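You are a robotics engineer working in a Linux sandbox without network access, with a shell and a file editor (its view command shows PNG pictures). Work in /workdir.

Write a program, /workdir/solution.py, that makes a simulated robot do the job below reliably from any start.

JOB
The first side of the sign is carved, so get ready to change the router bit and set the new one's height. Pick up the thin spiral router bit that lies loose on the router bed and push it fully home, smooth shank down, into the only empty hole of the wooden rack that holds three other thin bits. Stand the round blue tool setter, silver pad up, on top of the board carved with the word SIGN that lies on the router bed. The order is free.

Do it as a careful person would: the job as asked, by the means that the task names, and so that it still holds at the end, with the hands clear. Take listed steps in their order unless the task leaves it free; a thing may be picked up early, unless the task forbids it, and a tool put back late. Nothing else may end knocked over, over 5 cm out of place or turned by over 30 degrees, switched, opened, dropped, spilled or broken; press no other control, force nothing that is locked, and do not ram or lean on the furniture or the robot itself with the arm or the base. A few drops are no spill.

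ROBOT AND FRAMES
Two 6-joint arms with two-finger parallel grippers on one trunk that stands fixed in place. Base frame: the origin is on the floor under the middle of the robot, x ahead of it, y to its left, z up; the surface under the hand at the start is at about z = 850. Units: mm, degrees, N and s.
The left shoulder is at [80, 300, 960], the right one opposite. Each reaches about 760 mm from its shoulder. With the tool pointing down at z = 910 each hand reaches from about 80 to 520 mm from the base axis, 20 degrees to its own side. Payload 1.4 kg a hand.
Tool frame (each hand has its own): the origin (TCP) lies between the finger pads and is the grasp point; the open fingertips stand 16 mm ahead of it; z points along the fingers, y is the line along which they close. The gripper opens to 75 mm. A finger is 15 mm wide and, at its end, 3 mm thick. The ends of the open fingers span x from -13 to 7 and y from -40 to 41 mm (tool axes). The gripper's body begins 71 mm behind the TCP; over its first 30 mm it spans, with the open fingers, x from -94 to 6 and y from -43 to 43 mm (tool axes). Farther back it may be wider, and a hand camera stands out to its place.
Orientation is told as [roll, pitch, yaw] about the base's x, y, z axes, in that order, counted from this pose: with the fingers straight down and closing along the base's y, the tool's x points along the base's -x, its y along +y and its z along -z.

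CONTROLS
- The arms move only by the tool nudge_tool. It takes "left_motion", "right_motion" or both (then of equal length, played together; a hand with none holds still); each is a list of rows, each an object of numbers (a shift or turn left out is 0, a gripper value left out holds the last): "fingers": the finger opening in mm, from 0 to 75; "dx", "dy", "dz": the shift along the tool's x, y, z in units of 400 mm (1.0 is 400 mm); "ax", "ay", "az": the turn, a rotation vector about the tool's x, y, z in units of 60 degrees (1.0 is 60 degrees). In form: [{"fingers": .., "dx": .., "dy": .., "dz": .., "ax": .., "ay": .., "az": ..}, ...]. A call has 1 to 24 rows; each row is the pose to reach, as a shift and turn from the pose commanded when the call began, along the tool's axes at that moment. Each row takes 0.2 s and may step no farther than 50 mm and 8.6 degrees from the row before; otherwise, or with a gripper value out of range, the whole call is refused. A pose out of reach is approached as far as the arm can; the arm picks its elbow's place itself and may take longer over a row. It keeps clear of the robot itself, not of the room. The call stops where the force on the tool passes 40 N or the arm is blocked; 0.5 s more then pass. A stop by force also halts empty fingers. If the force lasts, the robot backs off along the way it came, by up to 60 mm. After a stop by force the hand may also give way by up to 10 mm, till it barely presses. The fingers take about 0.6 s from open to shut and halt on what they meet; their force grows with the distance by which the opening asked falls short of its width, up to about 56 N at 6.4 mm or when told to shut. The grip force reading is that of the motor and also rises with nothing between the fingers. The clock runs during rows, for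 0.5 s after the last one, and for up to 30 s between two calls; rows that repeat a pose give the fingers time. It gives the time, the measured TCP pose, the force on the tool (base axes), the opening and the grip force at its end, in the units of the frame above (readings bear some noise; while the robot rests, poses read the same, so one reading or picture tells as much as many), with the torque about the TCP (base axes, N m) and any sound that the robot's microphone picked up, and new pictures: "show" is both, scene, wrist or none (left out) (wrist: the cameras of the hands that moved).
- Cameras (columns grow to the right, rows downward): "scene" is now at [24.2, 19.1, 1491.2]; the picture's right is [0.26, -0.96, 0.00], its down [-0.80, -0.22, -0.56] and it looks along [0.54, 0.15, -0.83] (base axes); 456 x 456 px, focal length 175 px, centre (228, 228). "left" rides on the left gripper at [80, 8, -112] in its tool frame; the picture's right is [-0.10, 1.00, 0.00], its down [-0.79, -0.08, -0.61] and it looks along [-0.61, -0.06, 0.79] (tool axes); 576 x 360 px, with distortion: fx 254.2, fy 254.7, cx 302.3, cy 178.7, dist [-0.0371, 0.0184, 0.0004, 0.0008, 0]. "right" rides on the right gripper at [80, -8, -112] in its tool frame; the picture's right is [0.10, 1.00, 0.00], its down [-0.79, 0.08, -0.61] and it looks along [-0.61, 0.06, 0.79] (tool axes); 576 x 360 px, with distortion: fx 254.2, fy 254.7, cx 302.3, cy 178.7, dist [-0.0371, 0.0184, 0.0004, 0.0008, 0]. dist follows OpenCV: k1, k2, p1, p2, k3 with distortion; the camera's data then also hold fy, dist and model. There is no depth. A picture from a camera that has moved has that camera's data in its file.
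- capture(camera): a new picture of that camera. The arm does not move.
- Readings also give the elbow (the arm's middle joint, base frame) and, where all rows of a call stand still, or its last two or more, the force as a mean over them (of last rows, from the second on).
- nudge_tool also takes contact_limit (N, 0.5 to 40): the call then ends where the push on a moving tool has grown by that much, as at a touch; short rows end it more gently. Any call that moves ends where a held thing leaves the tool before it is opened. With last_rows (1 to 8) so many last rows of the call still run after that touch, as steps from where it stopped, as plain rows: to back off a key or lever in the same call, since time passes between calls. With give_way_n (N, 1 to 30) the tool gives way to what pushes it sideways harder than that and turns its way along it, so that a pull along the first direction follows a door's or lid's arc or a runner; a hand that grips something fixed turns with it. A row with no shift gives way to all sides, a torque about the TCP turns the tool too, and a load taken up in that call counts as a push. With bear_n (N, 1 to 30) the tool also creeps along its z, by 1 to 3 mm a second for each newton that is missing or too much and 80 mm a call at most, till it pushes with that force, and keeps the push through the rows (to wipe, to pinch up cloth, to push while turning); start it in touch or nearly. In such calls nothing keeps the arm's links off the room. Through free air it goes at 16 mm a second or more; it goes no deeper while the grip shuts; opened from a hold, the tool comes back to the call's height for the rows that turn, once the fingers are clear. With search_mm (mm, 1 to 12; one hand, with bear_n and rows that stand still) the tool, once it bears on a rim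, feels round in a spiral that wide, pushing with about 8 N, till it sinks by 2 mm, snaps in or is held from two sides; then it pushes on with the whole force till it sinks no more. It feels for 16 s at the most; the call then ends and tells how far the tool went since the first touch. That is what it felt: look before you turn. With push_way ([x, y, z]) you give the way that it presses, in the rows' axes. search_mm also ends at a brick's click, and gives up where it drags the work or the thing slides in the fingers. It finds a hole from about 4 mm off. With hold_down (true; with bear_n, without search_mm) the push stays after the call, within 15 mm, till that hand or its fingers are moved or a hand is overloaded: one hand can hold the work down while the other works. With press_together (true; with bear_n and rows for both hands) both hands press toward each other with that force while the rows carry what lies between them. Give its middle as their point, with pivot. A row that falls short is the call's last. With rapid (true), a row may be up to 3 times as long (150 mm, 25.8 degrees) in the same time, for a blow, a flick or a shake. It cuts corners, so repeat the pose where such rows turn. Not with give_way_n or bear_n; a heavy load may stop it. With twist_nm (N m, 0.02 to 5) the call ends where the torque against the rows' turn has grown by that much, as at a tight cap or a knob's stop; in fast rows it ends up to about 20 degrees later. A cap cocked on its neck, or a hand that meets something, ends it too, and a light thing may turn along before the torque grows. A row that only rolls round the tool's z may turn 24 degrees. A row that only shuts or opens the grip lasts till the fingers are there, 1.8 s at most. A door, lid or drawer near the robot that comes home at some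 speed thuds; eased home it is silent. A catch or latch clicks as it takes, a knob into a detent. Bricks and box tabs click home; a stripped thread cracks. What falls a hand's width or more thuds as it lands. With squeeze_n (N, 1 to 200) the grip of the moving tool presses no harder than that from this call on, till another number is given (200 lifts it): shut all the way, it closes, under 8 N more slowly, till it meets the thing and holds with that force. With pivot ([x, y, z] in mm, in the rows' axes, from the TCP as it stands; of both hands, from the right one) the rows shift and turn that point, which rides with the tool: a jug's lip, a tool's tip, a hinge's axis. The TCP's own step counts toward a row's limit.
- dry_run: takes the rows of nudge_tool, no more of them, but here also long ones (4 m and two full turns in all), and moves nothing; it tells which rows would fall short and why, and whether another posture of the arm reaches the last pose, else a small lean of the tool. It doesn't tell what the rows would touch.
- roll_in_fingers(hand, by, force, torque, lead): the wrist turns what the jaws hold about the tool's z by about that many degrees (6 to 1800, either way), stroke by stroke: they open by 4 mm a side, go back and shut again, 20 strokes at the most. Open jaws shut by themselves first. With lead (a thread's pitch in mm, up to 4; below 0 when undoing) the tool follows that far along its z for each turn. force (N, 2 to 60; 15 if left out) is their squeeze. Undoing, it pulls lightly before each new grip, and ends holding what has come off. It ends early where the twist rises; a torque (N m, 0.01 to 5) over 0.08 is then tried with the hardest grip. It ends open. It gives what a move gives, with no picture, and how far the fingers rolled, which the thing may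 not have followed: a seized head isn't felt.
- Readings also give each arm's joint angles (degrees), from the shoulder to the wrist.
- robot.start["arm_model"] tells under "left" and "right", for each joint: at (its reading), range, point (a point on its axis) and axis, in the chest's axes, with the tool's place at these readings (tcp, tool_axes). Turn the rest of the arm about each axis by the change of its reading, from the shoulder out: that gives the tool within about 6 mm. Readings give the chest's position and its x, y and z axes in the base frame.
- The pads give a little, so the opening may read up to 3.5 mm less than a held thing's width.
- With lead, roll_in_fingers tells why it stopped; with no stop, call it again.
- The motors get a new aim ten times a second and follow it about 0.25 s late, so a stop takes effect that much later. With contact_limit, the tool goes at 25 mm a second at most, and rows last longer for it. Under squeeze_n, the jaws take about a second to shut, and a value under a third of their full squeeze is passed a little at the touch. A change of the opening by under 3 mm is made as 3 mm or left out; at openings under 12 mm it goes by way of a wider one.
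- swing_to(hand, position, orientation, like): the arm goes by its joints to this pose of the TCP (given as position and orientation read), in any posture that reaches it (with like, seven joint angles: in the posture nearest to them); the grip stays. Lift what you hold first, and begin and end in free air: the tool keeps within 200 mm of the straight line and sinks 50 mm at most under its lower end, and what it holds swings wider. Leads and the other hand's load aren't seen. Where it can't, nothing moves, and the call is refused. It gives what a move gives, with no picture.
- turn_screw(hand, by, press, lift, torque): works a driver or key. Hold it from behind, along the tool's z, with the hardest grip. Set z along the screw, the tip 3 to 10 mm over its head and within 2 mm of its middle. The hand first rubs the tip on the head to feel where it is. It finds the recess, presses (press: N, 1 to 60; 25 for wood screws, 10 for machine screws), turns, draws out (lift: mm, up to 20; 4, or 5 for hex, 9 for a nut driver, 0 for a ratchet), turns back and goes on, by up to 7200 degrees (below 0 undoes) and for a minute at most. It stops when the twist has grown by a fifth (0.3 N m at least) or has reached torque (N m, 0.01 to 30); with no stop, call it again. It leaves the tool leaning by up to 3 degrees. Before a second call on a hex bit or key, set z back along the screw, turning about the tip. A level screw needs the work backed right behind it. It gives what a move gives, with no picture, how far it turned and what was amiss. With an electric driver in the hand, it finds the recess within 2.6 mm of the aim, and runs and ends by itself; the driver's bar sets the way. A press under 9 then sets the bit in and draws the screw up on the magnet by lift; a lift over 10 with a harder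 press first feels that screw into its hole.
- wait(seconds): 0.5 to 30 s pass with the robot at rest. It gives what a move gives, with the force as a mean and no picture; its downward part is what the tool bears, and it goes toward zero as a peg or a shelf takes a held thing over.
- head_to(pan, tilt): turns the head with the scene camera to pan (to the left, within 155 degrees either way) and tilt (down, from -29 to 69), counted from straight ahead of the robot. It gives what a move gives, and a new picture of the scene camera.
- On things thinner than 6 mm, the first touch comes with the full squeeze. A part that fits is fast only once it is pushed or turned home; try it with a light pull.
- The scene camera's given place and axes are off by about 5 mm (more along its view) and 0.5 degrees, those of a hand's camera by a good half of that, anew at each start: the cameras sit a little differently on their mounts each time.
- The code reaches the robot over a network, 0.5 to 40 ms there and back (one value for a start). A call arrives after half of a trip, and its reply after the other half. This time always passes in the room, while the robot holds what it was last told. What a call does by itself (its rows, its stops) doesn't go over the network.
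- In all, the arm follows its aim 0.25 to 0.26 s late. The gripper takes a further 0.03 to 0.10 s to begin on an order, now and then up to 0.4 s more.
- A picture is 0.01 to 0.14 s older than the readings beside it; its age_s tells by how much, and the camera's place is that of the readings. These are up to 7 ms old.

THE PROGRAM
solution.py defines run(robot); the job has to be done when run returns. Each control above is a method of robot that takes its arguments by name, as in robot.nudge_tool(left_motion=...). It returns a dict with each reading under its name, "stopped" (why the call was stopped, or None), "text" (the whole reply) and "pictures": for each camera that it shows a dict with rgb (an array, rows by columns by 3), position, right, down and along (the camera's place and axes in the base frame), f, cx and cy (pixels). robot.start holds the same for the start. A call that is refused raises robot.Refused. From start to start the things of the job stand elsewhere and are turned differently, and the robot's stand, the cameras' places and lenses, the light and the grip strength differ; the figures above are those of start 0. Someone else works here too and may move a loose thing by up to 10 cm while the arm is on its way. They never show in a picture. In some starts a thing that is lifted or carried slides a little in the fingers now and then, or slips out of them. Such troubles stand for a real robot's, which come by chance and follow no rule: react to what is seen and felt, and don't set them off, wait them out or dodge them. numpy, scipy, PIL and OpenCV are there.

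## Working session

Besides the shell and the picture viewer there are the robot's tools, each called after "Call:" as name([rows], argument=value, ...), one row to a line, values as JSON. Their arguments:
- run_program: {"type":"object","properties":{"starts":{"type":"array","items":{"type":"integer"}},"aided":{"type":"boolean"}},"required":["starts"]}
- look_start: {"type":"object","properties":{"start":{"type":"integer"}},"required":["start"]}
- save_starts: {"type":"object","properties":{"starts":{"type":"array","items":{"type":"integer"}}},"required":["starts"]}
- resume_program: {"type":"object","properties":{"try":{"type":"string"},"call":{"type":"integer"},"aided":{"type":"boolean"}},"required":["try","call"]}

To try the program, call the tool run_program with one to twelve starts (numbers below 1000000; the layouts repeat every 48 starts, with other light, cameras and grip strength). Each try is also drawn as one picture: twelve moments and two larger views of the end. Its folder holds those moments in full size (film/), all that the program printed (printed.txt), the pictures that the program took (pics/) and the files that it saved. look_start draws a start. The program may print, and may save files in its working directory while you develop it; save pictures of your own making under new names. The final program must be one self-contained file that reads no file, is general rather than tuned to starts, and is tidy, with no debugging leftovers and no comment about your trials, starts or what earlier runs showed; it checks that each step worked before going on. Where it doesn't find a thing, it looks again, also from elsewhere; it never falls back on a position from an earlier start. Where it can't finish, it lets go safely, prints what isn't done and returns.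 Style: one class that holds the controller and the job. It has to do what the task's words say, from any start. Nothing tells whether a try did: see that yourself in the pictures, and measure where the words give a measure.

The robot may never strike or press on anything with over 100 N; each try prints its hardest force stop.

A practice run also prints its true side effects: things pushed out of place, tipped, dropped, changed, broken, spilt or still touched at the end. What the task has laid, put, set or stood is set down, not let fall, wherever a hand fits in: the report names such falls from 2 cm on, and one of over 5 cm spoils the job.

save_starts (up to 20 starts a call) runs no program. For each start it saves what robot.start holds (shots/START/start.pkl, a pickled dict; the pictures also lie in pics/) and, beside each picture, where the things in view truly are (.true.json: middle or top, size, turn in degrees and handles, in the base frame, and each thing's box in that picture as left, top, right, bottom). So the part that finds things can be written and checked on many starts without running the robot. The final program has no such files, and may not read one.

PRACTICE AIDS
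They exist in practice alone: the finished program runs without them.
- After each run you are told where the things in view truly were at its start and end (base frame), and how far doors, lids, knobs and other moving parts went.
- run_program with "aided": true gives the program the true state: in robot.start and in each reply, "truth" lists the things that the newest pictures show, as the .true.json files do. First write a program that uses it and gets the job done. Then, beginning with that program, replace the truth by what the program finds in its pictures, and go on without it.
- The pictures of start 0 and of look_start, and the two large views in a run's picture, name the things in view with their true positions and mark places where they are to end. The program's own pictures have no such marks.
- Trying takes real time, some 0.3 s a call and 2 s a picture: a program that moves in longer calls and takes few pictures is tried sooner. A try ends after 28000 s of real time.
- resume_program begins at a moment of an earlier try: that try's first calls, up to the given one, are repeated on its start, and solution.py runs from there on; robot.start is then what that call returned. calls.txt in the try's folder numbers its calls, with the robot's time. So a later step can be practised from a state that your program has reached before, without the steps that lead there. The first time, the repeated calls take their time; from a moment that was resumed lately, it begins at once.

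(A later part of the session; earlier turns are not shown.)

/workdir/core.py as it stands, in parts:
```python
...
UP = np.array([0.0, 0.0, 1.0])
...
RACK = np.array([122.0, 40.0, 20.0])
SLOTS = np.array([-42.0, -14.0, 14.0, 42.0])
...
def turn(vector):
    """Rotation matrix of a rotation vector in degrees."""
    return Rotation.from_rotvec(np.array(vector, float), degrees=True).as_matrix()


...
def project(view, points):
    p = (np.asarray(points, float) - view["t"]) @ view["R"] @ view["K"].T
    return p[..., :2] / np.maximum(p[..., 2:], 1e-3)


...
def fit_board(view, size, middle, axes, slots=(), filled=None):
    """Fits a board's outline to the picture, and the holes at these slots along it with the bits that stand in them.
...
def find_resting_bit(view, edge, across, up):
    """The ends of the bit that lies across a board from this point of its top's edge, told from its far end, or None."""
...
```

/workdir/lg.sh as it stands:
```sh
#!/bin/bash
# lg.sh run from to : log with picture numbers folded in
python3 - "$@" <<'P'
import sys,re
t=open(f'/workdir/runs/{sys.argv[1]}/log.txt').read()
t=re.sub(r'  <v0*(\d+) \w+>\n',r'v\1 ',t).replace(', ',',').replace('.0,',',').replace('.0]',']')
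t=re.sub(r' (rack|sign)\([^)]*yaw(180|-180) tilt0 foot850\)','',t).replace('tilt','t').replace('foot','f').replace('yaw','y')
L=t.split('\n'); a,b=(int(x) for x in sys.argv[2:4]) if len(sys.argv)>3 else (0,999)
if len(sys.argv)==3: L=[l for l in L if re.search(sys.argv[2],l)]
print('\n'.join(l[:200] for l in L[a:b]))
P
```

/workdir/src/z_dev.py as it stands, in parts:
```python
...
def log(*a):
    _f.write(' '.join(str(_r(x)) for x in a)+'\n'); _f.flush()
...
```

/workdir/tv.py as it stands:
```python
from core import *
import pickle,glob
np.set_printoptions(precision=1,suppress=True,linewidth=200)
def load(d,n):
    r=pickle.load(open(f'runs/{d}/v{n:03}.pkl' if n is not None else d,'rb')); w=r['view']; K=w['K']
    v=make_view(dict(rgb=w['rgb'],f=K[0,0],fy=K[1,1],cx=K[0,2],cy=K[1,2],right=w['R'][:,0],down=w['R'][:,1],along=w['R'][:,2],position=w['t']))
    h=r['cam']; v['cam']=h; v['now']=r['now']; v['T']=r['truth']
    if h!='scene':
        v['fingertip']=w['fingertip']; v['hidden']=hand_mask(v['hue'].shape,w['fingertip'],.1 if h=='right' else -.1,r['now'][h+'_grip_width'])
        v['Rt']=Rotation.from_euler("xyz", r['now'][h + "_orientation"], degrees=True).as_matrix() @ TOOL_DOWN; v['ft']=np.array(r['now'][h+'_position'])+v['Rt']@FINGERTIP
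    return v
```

Call:
run_program(starts=[12,34,5,22,15,16,18,19], aided=true)

```text
start 12: the program ran to its end; ended at 417 s after 391 calls; force stops 0; side effects: none; picture: runs/035_start12/film.png
truly, at the start (base frame, mm): spiral router bit middle [469.0, -180.0, 852.0], turned 90.0 degrees; front bit rack hole top [480.0, -278.0, 854.0], turned 180.0 degrees; tool setter middle [511.0, 64.0, 858.0], turned 144.0 degrees; carved sign middle [559.0, 324.0, 856.0], turned -91.0 degrees; engraving router bit middle [480.0, -306.0, 873.0], turned 180.0 degrees; bit rack middle [480.0, -320.0, 860.0], turned 180.0 degrees; ball-nose router bit middle [480.0, -334.0, 873.0], turned 180.0 degrees; tool setter pad middle [511.0, 64.0, 868.0], slid to -0.0 (shut 0.0, open 3.0); forward jog key middle [620.0, -453.0, 903.0], slid to -0.0 (shut 0.0, open 3.0); locating pin middle [610.0, -125.0, 876.0], turned -90.0 degrees; collet spanner middle [673.0, -348.0, 852.0], turned 0.0 degrees; wing nut middle [659.0, 171.0, 876.0], turned -90.0 degrees; hold-down clamp middle [661.0, 171.0, 860.0], turned 91.0 degrees; locating pin middle [640.0, -125.0, 876.0], turned -90.0 degrees; down jog key middle [616.0, -508.0, 903.0], slid to -0.0 (shut 0.0, open 3.0); right jog key middle [645.0, -480.0, 903.0], slid to -0.0 (shut 0.0, open 3.0)
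truly, at the end (base frame, mm): front bit rack hole top [480.0, -278.0, 854.0], turned 180.0 degrees; tool setter middle [511.0, 64.0, 858.0], turned 144.0 degrees; carved sign middle [559.0, 324.0, 856.0], turned -91.0 degrees; fine router bit middle [480.0, -362.0, 873.0], turned 180.0 degrees; ball-nose router bit middle [480.0, -334.0, 873.0], turned 180.0 degrees; bit rack middle [480.0, -320.0, 860.0], turned 180.0 degrees; engraving router bit middle [480.0, -306.0, 873.0], turned 180.0 degrees; down jog key middle [616.0, -508.0, 903.0], slid to -0.0 (shut 0.0, open 3.0); forward jog key middle [620.0, -453.0, 903.0], slid to -0.0 (shut 0.0, open 3.0)
truly, parts that move: tool setter pad slides from 0 (shut) to 3 (open) mm: -0 at the start, -0 to -0 on the way, -0 at the end; forward jog key slides from 0 (shut) to 3 (open) mm: -0 at the start, -0 to -0 on the way, -0 at the end; down jog key slides from 0 (shut) to 3 (open) mm: -0 at the start, -0 to -0 on the way, -0 at the end; right jog key slides from 0 (shut) to 3 (open) mm: -0 at the start, -0 to -0 on the way, -0 at the end; back jog key slides from 0 (shut) to 3 (open) mm: -0 at the start, -0 to -0 on the way, -0 at the end; home key slides from 0 (shut) to 3 (open) mm: -0 at the start, -0 to -0 on the way, -0 at the end; up jog key slides from 0 (shut) to 3 (open) mm: -0 at the start, -0 to -0 on the way, -0 at the end; left jog key slides from 0 (shut) to 3 (open) mm: -0 at the start, -0 to -0 on the way, -0 at the end

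start 34: the program ran to its end; ended at 682 s after 660 calls; force stops 0; side effects: none; picture: runs/035_start34/film.png
truly, at the start (base frame, mm): spiral router bit middle [619.0, -130.0, 852.0], turned 90.0 degrees; front bit rack hole top [630.0, -228.0, 854.0], turned 180.0 degrees; tool setter middle [512.0, 120.0, 858.0], turned 145.0 degrees; carved sign middle [589.0, 368.0, 856.0], turned 57.0 degrees; tool setter pad middle [512.0, 120.0, 868.0], slid to -0.0 (shut 0.0, open 3.0); bit rack middle [630.0, -270.0, 860.0], turned 180.0 degrees; hold-down clamp middle [811.0, 221.0, 860.0], turned 91.0 degrees; collet spanner middle [823.0, -298.0, 852.0], turned 0.0 degrees; program dial middle [785.0, -515.0, 909.0], turned to 180.0 degrees (shut 0.0, open 180.0)
truly, at the end (base frame, mm): spiral router bit middle [544.0, -219.0, 851.0], turned 100.0 degrees; front bit rack hole top [630.0, -228.0, 854.0], turned 180.0 degrees; tool setter middle [512.0, 120.0, 858.0], turned 145.0 degrees; carved sign middle [589.0, 368.0, 856.0], turned 57.0 degrees
truly, parts that move: tool setter pad slides from 0 (shut) to 3 (open) mm: -0 at the start, -0 to -0 on the way, -0 at the end; program dial turns from 0 (shut) to 180 (open) degrees: 180 at the start, 180 to 180 on the way, 180 at the end; power switch turns from 0 (shut) to 90 (open) degrees: 0 at the start, 0 to 0 on the way, 0 at the end; emergency stop button slides from 0 (shut) to 8 (open) mm: 0 at the start, 0 to 0 on the way, 0 at the end; forward jog key slides from 0 (shut) to 3 (open) mm: -0 at the start, -0 to -0 on the way, -0 at the end; down jog key slides from 0 (shut) to 3 (open) mm: -0 at the start, -0 to -0 on the way, -0 at the end; right jog key slides from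 0 (shut) to 3 (open) mm: -0 at the start, -0 to -0 on the way, -0 at the end; up jog key slides from 0 (shut) to 3 (open) mm: -0 at the start, -0 to -0 on the way, -0 at the end
Not done: the spiral bit is not home in the rack (the fingers didn't get round the flutes).

start 5: the program ran to its end; ended at 753 s after 723 calls; force stops 0; side effects: none; picture: runs/035_start5/film.png
truly, at the start (base frame, mm): front bit rack hole top [580.0, -278.0, 854.0], turned 180.0 degrees; tool setter middle [585.0, 99.0, 858.0], turned 4.0 degrees; carved sign middle [622.0, 383.0, 856.0], turned 147.0 degrees; bit rack middle [580.0, -320.0, 860.0], turned 180.0 degrees; tool setter pad middle [585.0, 99.0, 868.0], slid to -0.0 (shut 0.0, open 3.0); collet spanner middle [773.0, -348.0, 852.0], turned 0.0 degrees; hold-down clamp middle [761.0, 171.0, 860.0], turned 91.0 degrees; pin block middle [755.0, -125.0, 860.0], turned -90.0 degrees; program dial middle [735.0, -565.0, 909.0], turned to 180.0 degrees (shut 0.0, open 180.0)
truly, at the end (base frame, mm): front bit rack hole top [580.0, -278.0, 854.0], turned 180.0 degrees; tool setter middle [585.0, 99.0, 858.0], turned 4.0 degrees; carved sign middle [622.0, 383.0, 856.0], turned 147.0 degrees; fine router bit middle [580.0, -362.0, 873.0], turned 180.0 degrees; ball-nose router bit middle [580.0, -334.0, 873.0], turned 180.0 degrees; bit rack middle [580.0, -320.0, 860.0], turned 180.0 degrees; engraving router bit middle [580.0, -306.0, 873.0], turned 180.0 degrees
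truly, parts that move: tool setter pad slides from 0 (shut) to 3 (open) mm: -0 at the start, -0 to -0 on the way, -0 at the end; program dial turns from 0 (shut) to 180 (open) degrees: 180 at the start, 180 to 180 on the way, 180 at the end; home key slides from 0 (shut) to 3 (open) mm: -0 at the start, -0 to -0 on the way, -0 at the end; pause key slides from 0 (shut) to 3 (open) mm: -0 at the start, -0 to -0 on the way, -0 at the end; power switch turns from 0 (shut) to 90 (open) degrees: 0 at the start, 0 to 0 on the way, 0 at the end; start key slides from 0 (shut) to 3 (open) mm: -0 at the start, -0 to -0 on the way, -0 at the end; emergency stop button slides from 0 (shut) to 8 (open) mm: 0 at the start, 0 to 0 on the way, 0 at the end; forward jog key slides from 0 (shut) to 3 (open) mm: -0 at the start, -0 to -0 on the way, -0 at the end
Not done: the spiral bit is not home in the rack (the fingers didn't get round the flutes).

start 22: the program ran to its end; ended at 498 s after 485 calls; force stops 0; side effects: none; picture: runs/035_start22/film.png
truly, at the start (base frame, mm): spiral router bit middle [419.0, -230.0, 852.0], turned 90.0 degrees; front bit rack hole top [430.0, -328.0, 854.0], turned 180.0 degrees; tool setter middle [297.0, 151.0, 858.0], turned 78.0 degrees; carved sign middle [453.0, 326.0, 856.0], turned -101.0 degrees; bit rack middle [430.0, -370.0, 860.0], turned 180.0 degrees; ball-nose router bit middle [430.0, -384.0, 873.0], turned 180.0 degrees; fine router bit middle [430.0, -412.0, 873.0], turned 180.0 degrees; tool setter pad middle [297.0, 151.0, 868.0], slid to -0.0 (shut 0.0, open 3.0); pin block middle [605.0, -175.0, 860.0], turned -90.0 degrees; collet spanner middle [623.0, -398.0, 852.0], turned 0.0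 degrees; left jog key middle [595.0, -476.0, 903.0], slid to -0.0 (shut 0.0, open 3.0); forward jog key middle [570.0, -503.0, 903.0], slid to -0.0 (shut 0.0, open 3.0); wing nut middle [609.0, 121.0, 876.0], turned -90.0 degrees; hold-down clamp middle [611.0, 121.0, 860.0], turned 91.0 degrees; clamp bolt middle [609.0, 121.0, 863.0], turned -90.0 degrees; back jog key middle [620.0, -503.0, 903.0], slid to -0.0 (shut 0.0, open 3.0)
truly, at the end (base frame, mm): spiral router bit middle [433.0, -331.0, 873.0], turned 175.0 degrees; front bit rack hole top [432.0, -331.0, 854.0], turned 179.0 degrees; tool setter middle [297.0, 151.0, 858.0], turned 78.0 degrees; carved sign middle [453.0, 326.0, 856.0], turned -101.0 degrees; fine router bit middle [431.0, -415.0, 873.0], turned 179.0 degrees; ball-nose router bit middle [432.0, -387.0, 873.0], turned 179.0 degrees; engraving router bit middle [432.0, -359.0, 873.0], turned 179.0 degrees; bit rack middle [432.0, -373.0, 860.0], turned 179.0 degrees; tool setter pad middle [297.0, 151.0, 868.0], slid to -0.0 (shut 0.0, open 3.0); forward jog key middle [570.0, -503.0, 903.0], slid to -0.0 (shut 0.0, open 3.0); down jog key middle [566.0, -558.0, 903.0], slid to -0.0 (shut 0.0, open 3.0); left jog key middle [595.0, -476.0, 903.0], slid to -0.0 (shut 0.0, open 3.0); right jog key middle [595.0, -530.0, 903.0], slid to -0.0 (shut 0.0, open 3.0); program dial middle [585.0, -615.0, 909.0], turned to 180.0 degrees (shut 0.0, open 180.0); back jog key middle [620.0, -503.0, 903.0], slid to -0.0 (shut 0.0, open 3.0)
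truly, parts that move: tool setter pad slides from 0 (shut) to 3 (open) mm: -0 at the start, -0 to -0 on the way, -0 at the end; left jog key slides from 0 (shut) to 3 (open) mm: -0 at the start, -0 to -0 on the way, -0 at the end; forward jog key slides from 0 (shut) to 3 (open) mm: -0 at the start, -0 to -0 on the way, -0 at the end; back jog key slides from 0 (shut) to 3 (open) mm: -0 at the start, -0 to -0 on the way, -0 at the end; right jog key slides from 0 (shut) to 3 (open) mm: -0 at the start, -0 to -0 on the way, -0 at the end; down jog key slides from 0 (shut) to 3 (open) mm: -0 at the start, -0 to -0 on the way, -0 at the end; home key slides from 0 (shut) to 3 (open) mm: -0 at the start, -0 to -0 on the way, -0 at the end; up jog key slides from 0 (shut) to 3 (open) mm: -0 at the start, -0 to -0 on the way, -0 at the end

start 15: the program ran to its end; ended at 224 s after 200 calls; force stops 0; side effects: none; picture: runs/035_start15/film.png
truly, at the start (base frame, mm): spiral router bit middle [469.0, -180.0, 852.0], turned 90.0 degrees; front bit rack hole top [480.0, -278.0, 854.0], turned 180.0 degrees; tool setter middle [452.0, 199.0, 858.0], turned 61.0 degrees; carved sign middle [509.0, 394.0, 856.0], turned -53.0 degrees; engraving router bit middle [480.0, -306.0, 873.0], turned 180.0 degrees; bit rack middle [480.0, -320.0, 860.0], turned 180.0 degrees; ball-nose router bit middle [480.0, -334.0, 873.0], turned 180.0 degrees; tool setter pad middle [452.0, 199.0, 868.0], slid to -0.0 (shut 0.0, open 3.0); forward jog key middle [620.0, -453.0, 903.0], slid to -0.0 (shut 0.0, open 3.0); locating pin middle [610.0, -125.0, 876.0], turned -90.0 degrees; collet spanner middle [673.0, -348.0, 852.0], turned 0.0 degrees; hold-down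 clamp middle [661.0, 171.0, 860.0], turned 91.0 degrees; locating pin middle [640.0, -125.0, 876.0], turned -90.0 degrees; down jog key middle [616.0, -508.0, 903.0], slid to -0.0 (shut 0.0, open 3.0); right jog key middle [645.0, -480.0, 903.0], slid to -0.0 (shut 0.0, open 3.0); pin block middle [655.0, -125.0, 860.0], turned -90.0 degrees
truly, at the end (base frame, mm): front bit rack hole top [482.0, -279.0, 854.0], turned 179.0 degrees; tool setter middle [452.0, 199.0, 858.0], turned 61.0 degrees; carved sign middle [509.0, 394.0, 856.0], turned -53.0 degrees; fine router bit middle [481.0, -363.0, 873.0], turned 179.0 degrees; ball-nose router bit middle [481.0, -335.0, 873.0], turned 179.0 degrees; bit rack middle [482.0, -321.0, 860.0], turned 179.0 degrees; engraving router bit middle [482.0, -307.0, 873.0], turned 179.0 degrees; tool setter pad middle [452.0, 199.0, 868.0], slid to -0.0 (shut 0.0, open 3.0); down jog key middle [616.0, -508.0, 903.0], slid to -0.0 (shut 0.0, open 3.0); forward jog key middle [620.0, -453.0, 903.0], slid to -0.0 (shut 0.0, open 3.0)
truly, parts that move: tool setter pad slides from 0 (shut) to 3 (open) mm: -0 at the start, -0 to -0 on the way, -0 at the end; forward jog key slides from 0 (shut) to 3 (open) mm: -0 at the start, -0 to -0 on the way, -0 at the end; down jog key slides from 0 (shut) to 3 (open) mm: -0 at the start, -0 to -0 on the way, -0 at the end; right jog key slides from 0 (shut) to 3 (open) mm: -0 at the start, -0 to -0 on the way, -0 at the end; back jog key slides from 0 (shut) to 3 (open) mm: -0 at the start, -0 to -0 on the way, -0 at the end; home key slides from 0 (shut) to 3 (open) mm: -0 at the start, -0 to -0 on the way, -0 at the end; up jog key slides from 0 (shut) to 3 (open) mm: -0 at the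 start, -0 to -0 on the way, -0 at the end; left jog key slides from 0 (shut) to 3 (open) mm: -0 at the start, -0 to -0 on the way, -0 at the end

start 16: the program ran to its end; ended at 248 s after 223 calls; force stops 0; side effects: none; picture: runs/035_start16/film.png
truly, at the start (base frame, mm): front bit rack hole top [480.0, -278.0, 854.0], turned 180.0 degrees; tool setter middle [477.0, 30.0, 858.0], turned -151.0 degrees; carved sign middle [463.0, 295.0, 856.0], turned 176.0 degrees; engraving router bit middle [480.0, -306.0, 873.0], turned 180.0 degrees; bit rack middle [480.0, -320.0, 860.0], turned 180.0 degrees; ball-nose router bit middle [480.0, -334.0, 873.0], turned 180.0 degrees; forward jog key middle [620.0, -453.0, 903.0], slid to -0.0 (shut 0.0, open 3.0); left jog key middle [645.0, -426.0, 903.0], slid to -0.0 (shut 0.0, open 3.0); locating pin middle [610.0, -125.0, 876.0], turned -90.0 degrees; collet spanner middle [673.0, -348.0, 852.0], turned 0.0 degrees; tool setter pad middle [477.0, 30.0, 868.0], slid to -0.0 (shut 0.0, open 3.0); wing nut middle [659.0, 171.0, 876.0], turned -90.0 degrees; hold-down clamp middle [661.0, 171.0, 860.0], turned 91.0 degrees; down jog key middle [616.0, -508.0, 903.0], slid to -0.0 (shut 0.0, open 3.0); locating pin middle [640.0, -125.0, 876.0], turned -90.0 degrees; right jog key middle [645.0, -480.0, 903.0], slid to -0.0 (shut 0.0, open 3.0)
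truly, at the end (base frame, mm): spiral router bit middle [480.0, -280.0, 873.0], turned -129.0 degrees; front bit rack hole top [479.0, -280.0, 854.0], turned -179.0 degrees; tool setter middle [477.0, 30.0, 858.0], turned -151.0 degrees; carved sign middle [463.0, 295.0, 856.0], turned 176.0 degrees; fine router bit middle [480.0, -364.0, 873.0], turned -179.0 degrees; ball-nose router bit middle [480.0, -336.0, 873.0], turned -179.0 degrees; bit rack middle [480.0, -322.0, 860.0], turned -179.0 degrees; engraving router bit middle [480.0, -308.0, 873.0], turned -179.0 degrees; down jog key middle [616.0, -508.0, 903.0], slid to -0.0 (shut 0.0, open 3.0); forward jog key middle [620.0, -453.0, 903.0], slid to -0.0 (shut 0.0, open 3.0)
truly, parts that move: forward jog key slides from 0 (shut) to 3 (open) mm: -0 at the start, -0 to -0 on the way, -0 at the end; left jog key slides from 0 (shut) to 3 (open) mm: -0 at the start, -0 to -0 on the way, -0 at the end; tool setter pad slides from 0 (shut) to 3 (open) mm: -0 at the start, -0 to -0 on the way, -0 at the end; down jog key slides from 0 (shut) to 3 (open) mm: -0 at the start, -0 to -0 on the way, -0 at the end; right jog key slides from 0 (shut) to 3 (open) mm: -0 at the start, -0 to -0 on the way, -0 at the end; back jog key slides from 0 (shut) to 3 (open) mm: -0 at the start, -0 to -0 on the way, -0 at the end; home key slides from 0 (shut) to 3 (open) mm: -0 at the start, -0 to -0 on the way, -0 at the end; up jog key slides from 0 (shut) to 3 (open) mm: -0 at the start, -0 to -0 on the way, -0 at the end

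start 18: the program ran to its end; ended at 846 s after 807 calls; force stops 0; side effects: none; picture: runs/035_start18/film.png
truly, at the start (base frame, mm): spiral router bit middle [519.0, -230.0, 852.0], turned 90.0 degrees; front bit rack hole top [530.0, -328.0, 854.0], turned 180.0 degrees; tool setter middle [508.0, 56.0, 858.0], turned 76.0 degrees; carved sign middle [473.0, 313.0, 856.0], turned 58.0 degrees; bit rack middle [530.0, -370.0, 860.0], turned 180.0 degrees; tool setter pad middle [508.0, 56.0, 868.0], slid to -0.0 (shut 0.0, open 3.0); pin block middle [705.0, -175.0, 860.0], turned -90.0 degrees; forward jog key middle [670.0, -503.0, 903.0], slid to -0.0 (shut 0.0, open 3.0); collet spanner middle [723.0, -398.0, 852.0], turned 0.0 degrees; left jog key middle [695.0, -476.0, 903.0], slid to -0.0 (shut 0.0, open 3.0); wing nut middle [709.0, 121.0, 876.0], turned -90.0 degrees; hold-down clamp middle [711.0, 121.0, 860.0], turned 91.0 degrees; clamp bolt middle [709.0, 121.0, 863.0], turned -90.0 degrees; down jog key middle [666.0, -558.0, 903.0], slid to -0.0 (shut 0.0, open 3.0); right jog key middle [695.0, -530.0, 903.0], slid to -0.0 (shut 0.0, open 3.0); back jog key middle [720.0, -503.0, 903.0], slid to -0.0 (shut 0.0, open 3.0)
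truly, at the end (base frame, mm): spiral router bit middle [531.0, -332.0, 873.0], turned -141.0 degrees; front bit rack hole top [531.0, -332.0, 854.0], turned -179.0 degrees; tool setter middle [508.0, 56.0, 858.0], turned 76.0 degrees; carved sign middle [473.0, 313.0, 856.0], turned 58.0 degrees; fine router bit middle [532.0, -416.0, 873.0], turned -179.0 degrees; ball-nose router bit middle [531.0, -388.0, 873.0], turned -179.0 degrees; engraving router bit middle [531.0, -360.0, 873.0], turned -179.0 degrees; bit rack middle [531.0, -374.0, 860.0], turned -179.0 degrees
truly, parts that move: tool setter pad slides from 0 (shut) to 3 (open) mm: -0 at the start, -0 to -0 on the way, -0 at the end; forward jog key slides from 0 (shut) to 3 (open) mm: -0 at the start, -0 to -0 on the way, -0 at the end; left jog key slides from 0 (shut) to 3 (open) mm: -0 at the start, -0 to -0 on the way, -0 at the end; down jog key slides from 0 (shut) to 3 (open) mm: -0 at the start, -0 to -0 on the way, -0 at the end; right jog key slides from 0 (shut) to 3 (open) mm: -0 at the start, -0 to -0 on the way, -0 at the end; back jog key slides from 0 (shut) to 3 (open) mm: -0 at the start, -0 to -0 on the way, -0 at the end; home key slides from 0 (shut) to 3 (open) mm: -0 at the start, -0 to -0 on the way, -0 at the end; up jog key slides from 0 (shut) to 3 (open) mm: -0 at the start, -0 to -0 on the way, -0 at the end

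start 19: the program ran to its end; ended at 447 s after 428 calls; force stops 0; side effects: none; picture: runs/035_start19/film.png
truly, at the start (base frame, mm): spiral router bit middle [469.0, -180.0, 852.0], turned 90.0 degrees; front bit rack hole top [480.0, -278.0, 854.0], turned 180.0 degrees; tool setter middle [476.0, 45.0, 858.0], turned 101.0 degrees; carved sign middle [433.0, 386.0, 856.0], turned -175.0 degrees; engraving router bit middle [480.0, -306.0, 873.0], turned 180.0 degrees; bit rack middle [480.0, -320.0, 860.0], turned 180.0 degrees; ball-nose router bit middle [480.0, -334.0, 873.0], turned 180.0 degrees; tool setter pad middle [476.0, 45.0, 868.0], slid to -0.0 (shut 0.0, open 3.0); forward jog key middle [620.0, -453.0, 903.0], slid to -0.0 (shut 0.0, open 3.0); locating pin middle [610.0, -125.0, 876.0], turned -90.0 degrees; collet spanner middle [673.0, -348.0, 852.0], turned 0.0 degrees; hold-down clamp middle [661.0, 171.0, 860.0], turned 91.0 degrees; locating pin middle [640.0, -125.0, 876.0], turned -90.0 degrees; down jog key middle [616.0, -508.0, 903.0], slid to -0.0 (shut 0.0, open 3.0); pin block middle [655.0, -125.0, 860.0], turned -90.0 degrees; locating pin middle [670.0, -125.0, 876.0], turned -90.0 degrees
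truly, at the end (base frame, mm): front bit rack hole top [474.0, -283.0, 854.0], turned -177.0 degrees; tool setter middle [476.0, 45.0, 858.0], turned 101.0 degrees; carved sign middle [433.0, 386.0, 856.0], turned -175.0 degrees; fine router bit middle [479.0, -367.0, 873.0], turned -177.0 degrees; ball-nose router bit middle [477.0, -339.0, 873.0], turned -177.0 degrees; engraving router bit middle [476.0, -311.0, 873.0], turned -177.0 degrees; bit rack middle [477.0, -325.0, 860.0], turned -177.0 degrees; forward jog key middle [620.0, -453.0, 903.0], slid to -0.0 (shut 0.0, open 3.0); down jog key middle [616.0, -508.0, 903.0], slid to -0.0 (shut 0.0, open 3.0)
truly, parts that move: tool setter pad slides from 0 (shut) to 3 (open) mm: -0 at the start, -0 to -0 on the way, -0 at the end; forward jog key slides from 0 (shut) to 3 (open) mm: -0 at the start, -0 to -0 on the way, -0 at the end; down jog key slides from 0 (shut) to 3 (open) mm: -0 at the start, -0 to -0 on the way, -0 at the end; home key slides from 0 (shut) to 3 (open) mm: -0 at the start, -0 to -0 on the way, -0 at the end; program dial turns from 0 (shut) to 180 (open) degrees: 180 at the start, 180 to 180 on the way, 180 at the end; left jog key slides from 0 (shut) to 3 (open) mm: -0 at the start, -0 to -0 on the way, -0 at the end; right jog key slides from 0 (shut) to 3 (open) mm: -0 at the start, -0 to -0 on the way, -0 at the end; back jog key slides from 0 (shut) to 3 (open) mm: -0 at the start, -0 to -0 on the way, -0 at the end
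```

```bash
cd /workdir && python3 sm.py 035
```

```text
035_start5 p | rest 11.5/15 h2.2/3 | oh 18.8/15 tail -11.3,8.6 | oh 19.3/15 tail -14.3,6.0 | !!the fingers didn't get round the flutes | p | rest 12.2/15 h2.1/3 | oh 18.6/15 tail -11.4,5.3 | oh 19.6/15 tail -15.3,6.4 | !!the fingers didn't get round the flutes | p | rest 11.5/13 h2.5/3 | oh 17.8/13 tail -10.9,5.1 | oh 19.7/13 tail -15.8,7.3 | oh 19.9/13 tail -15.8,5.3 | oh 18.5/13 tail -11.2,3.7 | !!the fingers didn't get round the flutes | p | p | rest 12.6/13 h2.0/2 | oh 18.6/13 tail -14.8,8.2 | oh 19.0/13 tail -12.4,5.3 | !!the fingers didn't get round the flutes | p | p | rest 10.4/15 h0.8/2 | oh 19.9/15 tail -16.4,6.3 | !!the fingers didn't get round the flutes | p | rest 12.2/15 h0.9/2 | !!the fingers didn't get round the flutes
035_start12 p | rest 8.7/12 h1.6/3 | rest 13.1/15 h0.6/2 | !!the fingers didn't get round the flutes | p | rest 9.6/13 h-0.2/2 | rest 16.0/19 h3.4/4 | rest 14.3/15 h2.7/2 | !!the fingers didn't get round the flutes | p | rest 9.0/10 h1.7/3 | rest 15.4/15 h1.9/2 | rest 11.0/11 h1.6/2 | oh 15.3/11 tail -11.4,5.7 | oh 15.0/11 tail -6.6,5.4 | IN#4 at 0.4,-0.2 h2.2 | d16.5 | height 24.0 | [413s] [481, -278, 873, 91, 180] [480, -320, 180]
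035_start15 p | !!the bit is not in the fingers | p | rest 11.4/8 h2.8/2 | oh 8.9/8 tail -1.3,5.3 | oh 11.7/8 tail -6.7,5.6 | IN#2 at 0.7,-0.8 h6.6 | d16.7 | height 23.0 | [219s] [482, -279, 873, -89, 180] [482, -321, 179]
035_start16 p | p | rest 12.4/10 h2.3/2 | oh 13.2/9 tail -7.8,7.7 | IN#5 at -0.1,-0.8 h3.3 | d16.7 | height 25.0 | [243s] [468, -231, 938, -127, 177] [480, -322, -179]
035_start18 p | p | rest 10.5/15 h1.8/2 | oh 19.6/15 tail -15.4,7.3 | !!the fingers didn't get round the flutes | p | p | rest 11.8/10 h2.7/2 | oh 14.8/10 tail -8.7,5.2 | IN#28 at 0.9,-1.0 h2.9 | d16.3 | height 24.0 | [841s] [531, -332, 873, -141, 180] [531, -374, -179]
035_start19 p | p | rest 11.2/10 h2.3/3 | oh 13.6/10 tail -9.4,5.2 | oh 12.8/10 tail -6.8,6.4 | IN#16 at -0.2,-1.4 h1.5 | d16.6 | height 24.0 | [443s] [475, -283, 873, -178, 180] [477, -325, -177]
035_start22 p | rest 11.9/14 h2.1/2 | oh 17.8/14 tail -13.2,5.3 | oh 17.9/14 tail -12.7,6.5 | oh 17.4/14 tail -12.3,5.0 | oh 17.6/14 tail -9.8,6.0 | !!the fingers didn't get round the flutes | p | rest 11.6/11 h1.1/2 | oh 16.4/11 tail -12.4,6.8 | oh 14.5/11 tail -7.6,5.7 | IN#15 at 0.4,-0.9 h5.6 | d16.6 | height 24.0 | [494s] [433, -331, 873, 175, 180] [432, -373, 179]
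035_start34 p | p | rest 10.2/15 h1.6/3 | oh 19.6/15 tail -13.6,5.6 | oh 19.2/15 tail -13.0,5.9 | oh 18.4/15 tail -11.8,4.8 | oh 19.9/15 tail -15.5,6.8 | !!the fingers didn't get round the flutes | !!a place is out of the right hand's sight | p | p | rest 11.6/12 h2.6/3 | oh 15.3/12 tail -10.5,6.0 | oh 15.6/12 tail -9.3,6.9 | oh 16.3/12 tail -10.2,7.1 | oh 17.4/12 tail -11.7,5.7 | !!the fingers didn't get round the flutes | p | !!the fingers didn't get astride the bit | p | p | rest 11.6/13 h-0.5/2 | oh 16.0/13 tail -9.6,3.7 | oh 16.2/13 tail -9.3,5.2 | oh 17.9/13 tail -14.4,5.7 | oh 16.5/13 tail -9.0,5.0 | !!the fingers didn't get round the flutes | p | p | rest 12.8/14 h2.2/3 | oh 19.4/14 tail -16.2,6.1 | oh 18.9/14 tail -12.8,6.1 | oh 18.2/14 tail -12.1,7.0 | oh 18.1/14 tail -10.8,6.7 | !!the fingers didn't get round the flutes
```

```bash
cd /workdir && cat pk.py && python3 pk.py 035_start18 035_start19 035_start22 035_start16 035_start15 035_start12 | cut -c1-150
```

```text
import sys,re
for run in sys.argv[1:]:
    t=open(f'runs/{run}/log.txt').read(); print('==',run)
    cur=''
    for l in t.split('\n'):
        m=re.match(r'peck (\d+) off \[([^,]+), ([^,]+),.*aim \[([^,]+), ([^,]+),.* z (\S+) height (\S+)',l)
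        if m:
            print(cur,f'off {float(m[2]):.1f},{float(m[3]):.1f} h{float(m[7]):.0f}'); cur=f'{m[1]} aim {float(m[4]):.1f},{float(m[5]):.1f}'
        m=re.match(r'   steps \[(.*)\]',l)
        if m: cur+=' n%d'%len(m[1].split(','))
        m=re.match(r'   landed \[(.*)\]',l)
        if m: cur+=' land '+','.join('%.1f'%float(x) for x in m[1].split(','))
        m=re.match(r' \[\d+s\] (   |top) ft .*\] \[(.*)\] w (\S+)  bit\((\S+) yaw(\S+) tilt(\S+)',l)
        if m: cur+=f' o{m[2].replace(" ","")} w{m[3]} b{m[4]} t{m[6]}'
        if l.startswith('TROU') or l.startswith('depth'): print(cur,'|',l[:60]); cur=''
== 035_start18
 | TROUBLE the fingers didn't get round the flutes
 o-3.0,51.9,106.2 w1.4 b531,-323,889 t177 off 1.9,3.4 h5
0 aim 0.0,-0.0 n10 land 0.3,-0.2,0.1 off 0.6,2.0 h4
1 aim 0.0,-0.0 n15 land 0.7,-0.2,0.0 off 0.4,0.1 h2
2 aim -0.2,0.2 n9 land 0.2,-0.1,0.2 off 0.1,-0.3 h4
3 aim -0.3,0.6 n8 land 0.7,-0.7,-0.0 off -0.3,0.4 h6
4 aim 0.3,-0.9 n9 land 0.3,-0.3,-0.3 off 0.7,-0.8 h1
5 aim -0.3,0.9 n9 land 0.5,-0.8,-0.2 off -0.1,-0.5 h4
6 aim -0.3,0.9 n7 land 0.2,-0.3,0.4 off -0.3,-0.3 h4
7 aim -0.3,1.0 n10 land 0.7,-0.3,0.0 off 0.4,1.3 h6
8 aim -0.5,1.0 n10 land 0.6,-0.3,0.1 off -0.1,1.2 h6
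9 aim 0.3,-1.4 n13 land 0.5,-0.0,-0.1 off 0.8,-1.3 h4
10 aim -0.6,0.8 n7 land 0.3,-0.5,-0.0 off 1.8,-0.2 h5
11 aim -0.6,0.8 n12 land 0.5,-0.3,-0.0 off -0.3,0.8 h5
12 aim 0.0,-1.4 n9 land 1.9,1.0,-0.2 off 1.5,0.2 h4
13 aim 0.0,-1.4 n7 land 1.1,-0.2,0.9 off 1.7,-0.5 h2
14 aim 0.0,-1.4 n9 land -0.2,-0.7,0.1 off -0.4,-2.1 h6
15 aim 0.1,-1.2 n9 land 0.1,-0.9,-0.1 off 0.0,-2.4 h1
16 aim -0.8,0.9 n8 land 0.5,-1.4,-0.1 off -0.7,-0.1 h4
17 aim 0.1,-1.2 n11 land 1.1,-0.3,-0.2 off 1.4,-1.6 h5
18 aim -0.8,1.2 n9 land 0.8,-0.3,-0.1 off 1.1,0.7 h2
19 aim -0.8,1.2 n10 land 1.0,-0.2,0.2 off 0.1,0.4 h1
20 aim 0.1,-1.2 n10 land -0.0,-0.2,0.3 off 0.0,-0.5 h3
21 aim -0.9,1.3 n10 land 1.4,-0.3,-0.2 off 0.1,0.9 h3
22 aim -0.9,1.4 n9 land 1.6,-0.9,0.1 off 0.3,1.5 h4
23 aim -0.9,1.4 n10 land 0.0,-0.1,0.1 off -0.9,1.2 h3
24 aim 0.1,-1.3 n9 land 0.3,-0.2,0.0 off 0.2,-0.8 h2
25 aim 0.2,-1.4 n10 land 2.1,0.6,-0.2 off 2.0,-1.4 h6
26 aim 0.2,-1.4 n11 land 0.9,-0.2,0.1 off 2.0,-1.7 h3
27 aim 0.2,-1.4 n9 land 0.7,0.4,-4.0 | depth 16.319 [0.44, -2.19, 0.04] 4.312 [-1.1, 0.5, 4.1]
== 035_start19
 o-5.8,49.7,113.1 w1.5 b481,-273,889 t177 off 1.3,4.3 h3
0 aim 0.0,-0.0 n6 land 0.3,0.3,0.4 off 0.1,2.4 h3
1 aim 0.0,-0.0 n6 land 0.1,-0.1,0.3 off -0.2,-0.3 h4
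2 aim -0.1,0.4 n7 land 0.7,-1.0,-0.1 off 0.8,-0.4 h4
3 aim -0.2,0.5 n9 land 1.4,-0.2,0.0 off 2.3,-0.3 h3
4 aim -0.2,0.5 n8 land 1.4,-0.1,0.4 off 2.3,1.1 h4
5 aim -0.2,0.5 n9 land 0.4,-0.1,-0.2 off 0.7,-0.4 h2
6 aim -0.3,0.5 n7 land -0.1,0.1,-0.2 off 2.1,0.9 h4
7 aim -0.3,0.5 n9 land 0.5,-0.1,-0.1 off 0.1,1.0 h4
8 aim -0.3,0.4 n7 land 1.0,-0.3,0.3 off 0.5,0.4 h4
9 aim -0.5,0.5 n7 land 0.5,0.4,-0.1 off -0.1,1.4 h4
10 aim -0.5,0.4 n8 land 1.4,-0.2,0.2 off 0.8,0.9 h3
11 aim -0.6,0.4 n7 land 0.6,-0.7,-0.0 off -0.1,0.3 h4
12 aim 0.4,-1.1 n7 land 0.4,0.4,0.4 off 1.1,-2.0 h4
13 aim -0.7,0.6 n6 land -0.1,-0.2,-0.0 off 1.5,0.9 h4
14 aim -0.7,0.6 n9 land 0.8,-0.4,-0.2 off 0.0,1.4 h1
15 aim 0.2,-0.9 n10 land -0.4,-0.5,-4.6 | depth 16.621 [0.28, -1.09, -0.01] 3.38 [-1.2, 0.8, 6.7]
== 035_start22
 | TROUBLE the fingers didn't get round the flutes
 o-0.8,49.2,108.0 w1.5 b429,-321,889 t178 off -0.1,5.6 h7
0 aim 0.0,-0.0 n7 land 0.2,-0.2,-0.3 off -0.1,0.8 h7
1 aim 0.1,-0.3 n8 land 0.6,-0.5,-0.1 off 0.6,-0.4 h8
2 aim -0.1,-0.1 n6 land 0.4,-0.4,-0.0 off 0.1,-0.6 h6
3 aim -0.2,0.2 n6 land -0.3,0.2,0.3 off -0.3,-0.6 h6
4 aim -0.2,0.3 n7 land 0.6,-0.1,-0.2 off -0.3,0.5 h6
5 aim 0.1,0.2 n8 land -0.0,0.0,0.2 off 0.1,1.3 h6
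6 aim 0.1,0.1 n6 land -0.3,-0.3,0.1 off -0.4,-0.1 h6
7 aim 0.4,-1.3 n6 land -0.5,-0.2,-0.0 off -0.1,-1.8 h6
8 aim 0.3,0.2 n6 land -0.8,-0.4,0.1 off -0.6,-1.0 h5
9 aim 0.3,0.2 n6 land 0.1,-0.6,0.1 off 0.1,-0.0 h6
10 aim 0.6,-1.3 n7 land -0.4,-0.4,-0.2 off 0.7,-0.6 h4
11 aim -0.7,1.1 n7 land 0.3,-0.1,-0.2 off -0.7,0.1 h5
12 aim -0.7,1.4 n8 land 0.7,-0.0,0.1 off -0.1,2.0 h6
13 aim -0.7,1.2 n7 land 0.3,0.2,0.1 off -0.7,2.1 h6
14 aim 0.7,-1.5 n8 land -0.3,0.6,-4.3 | depth 16.567 [0.84, -1.87, 0.02] 5.844 [-0.6, 0.3, 5.9]
== 035_start16
 o-8.9,47.2,108.0 w1.6 b468,-231,938 t177 off 3.9,6.2 h7
0 aim 0.0,-0.0 n10 land 0.1,0.3,0.1 off -0.4,0.8 h7
1 aim 0.1,-0.3 n7 land -0.0,-0.2,-0.0 off -0.2,0.4 h7
2 aim 0.2,-0.4 n6 land 0.3,-0.1,0.1 off 0.3,-0.5 h8
3 aim 0.2,-0.4 n6 land -0.3,-0.4,0.0 off 2.7,-0.2 h3
4 aim 0.2,-0.4 n8 land -0.3,-0.3,-5.0 | depth 16.714 [0.17, -1.45, -0.09] 5.482 [-0.2, -0.6, 5.2]
== 035_start15
 | TROUBLE the bit is not in the fingers
 o2.9,50.5,116.7 w1.6 b479,-274,889 t179 off -0.1,3.4 h1
0 aim 0.0,-0.0 n9 land -0.5,-1.0,-0.4 off -0.3,1.1 h7
1 aim 0.1,-0.2 n9 land 0.7,-0.6,-4.9 | depth 16.711 [1.06, -1.77, 0.03] 5.323 [0.0, 0.9, 4.6]
== 035_start12
 | TROUBLE the fingers didn't get round the flutes
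 | TROUBLE the fingers didn't get round the flutes
 o0.3,50.4,114.7 w1.5 b479,-272,889 t177 off 0.1,4.5 h5
0 aim 0.0,-0.0 n9 land 0.7,-0.1,0.0 off 0.7,1.3 h0
1 aim 0.0,-0.0 n7 land 0.7,0.0,0.0 off 0.4,0.4 h6
2 aim 0.0,-0.3 n9 land 0.2,0.1,0.1 off 0.2,-0.8 h2
3 aim -0.3,0.2 n8 land 0.7,-0.4,-4.1 | depth 16.49 [0.43, -1.19, -0.02] 4.158 [-1.3, 0.9, 5.6]
```

```bash
cd /workdir && for s in 12 5 18 34 22 19; do echo == $s; ./lg.sh 035_start$s 0 400 | grep -B1 'dipped' | grep -o '^v[0-9]*' | tr '\n' ' '; done
```

```text
== 12
v11 v21 v31 v32 == 5
v11 v12 v13 v22 v23 v24 v33 v34 v35 v36 v46 v47 v48 v58 v59 v68 == 18
v12 v13 v22 == 34
v11 v12 v13 v14 v25 v26 v27 v28 v44 v45 v46 v47 v57 v58 v59 v60 == 22
v9 v10 v11 v12 v21 v22 == 19
v10 v11 
```

```bash
cd /workdir && cat > t35.py <<'E'
from tv import *
import re
def dipped(run):
    L=open(f'runs/{run}/log.txt').read().split('\n'); out=[]
    for i,l in enumerate(L):
        if 'dipped' in l:
            j=i-1; ref=L[j]
            while '<v' not in L[j]: j-=1
            f=[float(x) for x in re.findall(r'-?\d+\.?\d*',ref)]
            out.append((int(re.search(r'v(\d+)',L[j])[1]),np.array(f[:3])))
    return out
cases=[]
for run in sorted(p[5:] for p in glob.glob('runs/03[45]*')):
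    for n,mid in dipped(run):
        v=load(run,n); r=dict(middle=mid,axes=turn(UP*90))
        for _ in range(2): r=fit_board(v,RACK,r['middle'],r['axes'],SLOTS,[1,1,1,0])
        T=v['T']; b=T['spiral router bit']; k=T['bit rack']
        cases.append(dict(run=run,n=n,v=dict(rgb=v['rgb'].astype(np.uint8),K=v['K'],R=v['R'],t=v['t']),rack=r,bit=np.array(b['centre'])-k['centre'],yaw=b['yaw'],tilt=b['tilt'],ft=v['ft'],Rt=v['Rt']))
pickle.dump(cases,open('rest.pkl','wb'))
E
python3 t35.py; cat > t36.py <<'E'
from core import *
import pickle
cases=pickle.load(open('rest.pkl','rb')); ims=[]; seen={}
for c in cases:
    seen[c['run']]=seen.get(c['run'],0)+1
    if seen[c['run']]>(3 if 'start12' in c['run'] else 1): continue
    v=dict(c['v'],rgb=c['v']['rgb'].astype(np.float32)); r=c['rack']; al,ac,up=r['axes'].T; ac=-ac
    edge=r['middle']+50*al-20*ac; mid=r['middle']+c['bit'][0]*ac+c['bit'][1]*al+1.5*up
    e=find_resting_bit(v,edge,ac,up)
    u0=np.round(project(v,mid)).astype(int)-[24,20]; S=7
    im=cv2.resize(np.ascontiguousarray(c['v']['rgb'][u0[1]:u0[1]+44,u0[0]:u0[0]+48,::-1]),None,fx=S,fy=S,interpolation=cv2.INTER_CUBIC)
    im=(255*np.clip(im/np.percentile(im,99),0,1)**.9).astype(np.uint8)
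    P=lambda p:tuple(np.round((project(v,p)-u0+.5)*S).astype(int))
    for p in (mid+19*ac,mid-19*ac): cv2.circle(im,P(p),2,(0,255,0),-1)
    if e is not None: cv2.circle(im,P(e[1]),2,(0,0,255),-1)
    for p in (edge-3*al,edge+8*al,edge+40*ac-3*al,edge+40*ac+8*al): cv2.circle(im,P(p),2,(255,0,0),-1)
    cv2.putText(im,c['run'][9:]+' '+str(c['n']),(3,14),0,.5,(255,255,255)); ims.append(im)
while len(ims)%4: ims.append(ims[0]*0)
cv2.imwrite('v/a.png',np.vstack([np.hstack(ims[i:i+4]) for i in range(0,len(ims),4)]))
E
python3 t36.py
```

```text
(no output)
```

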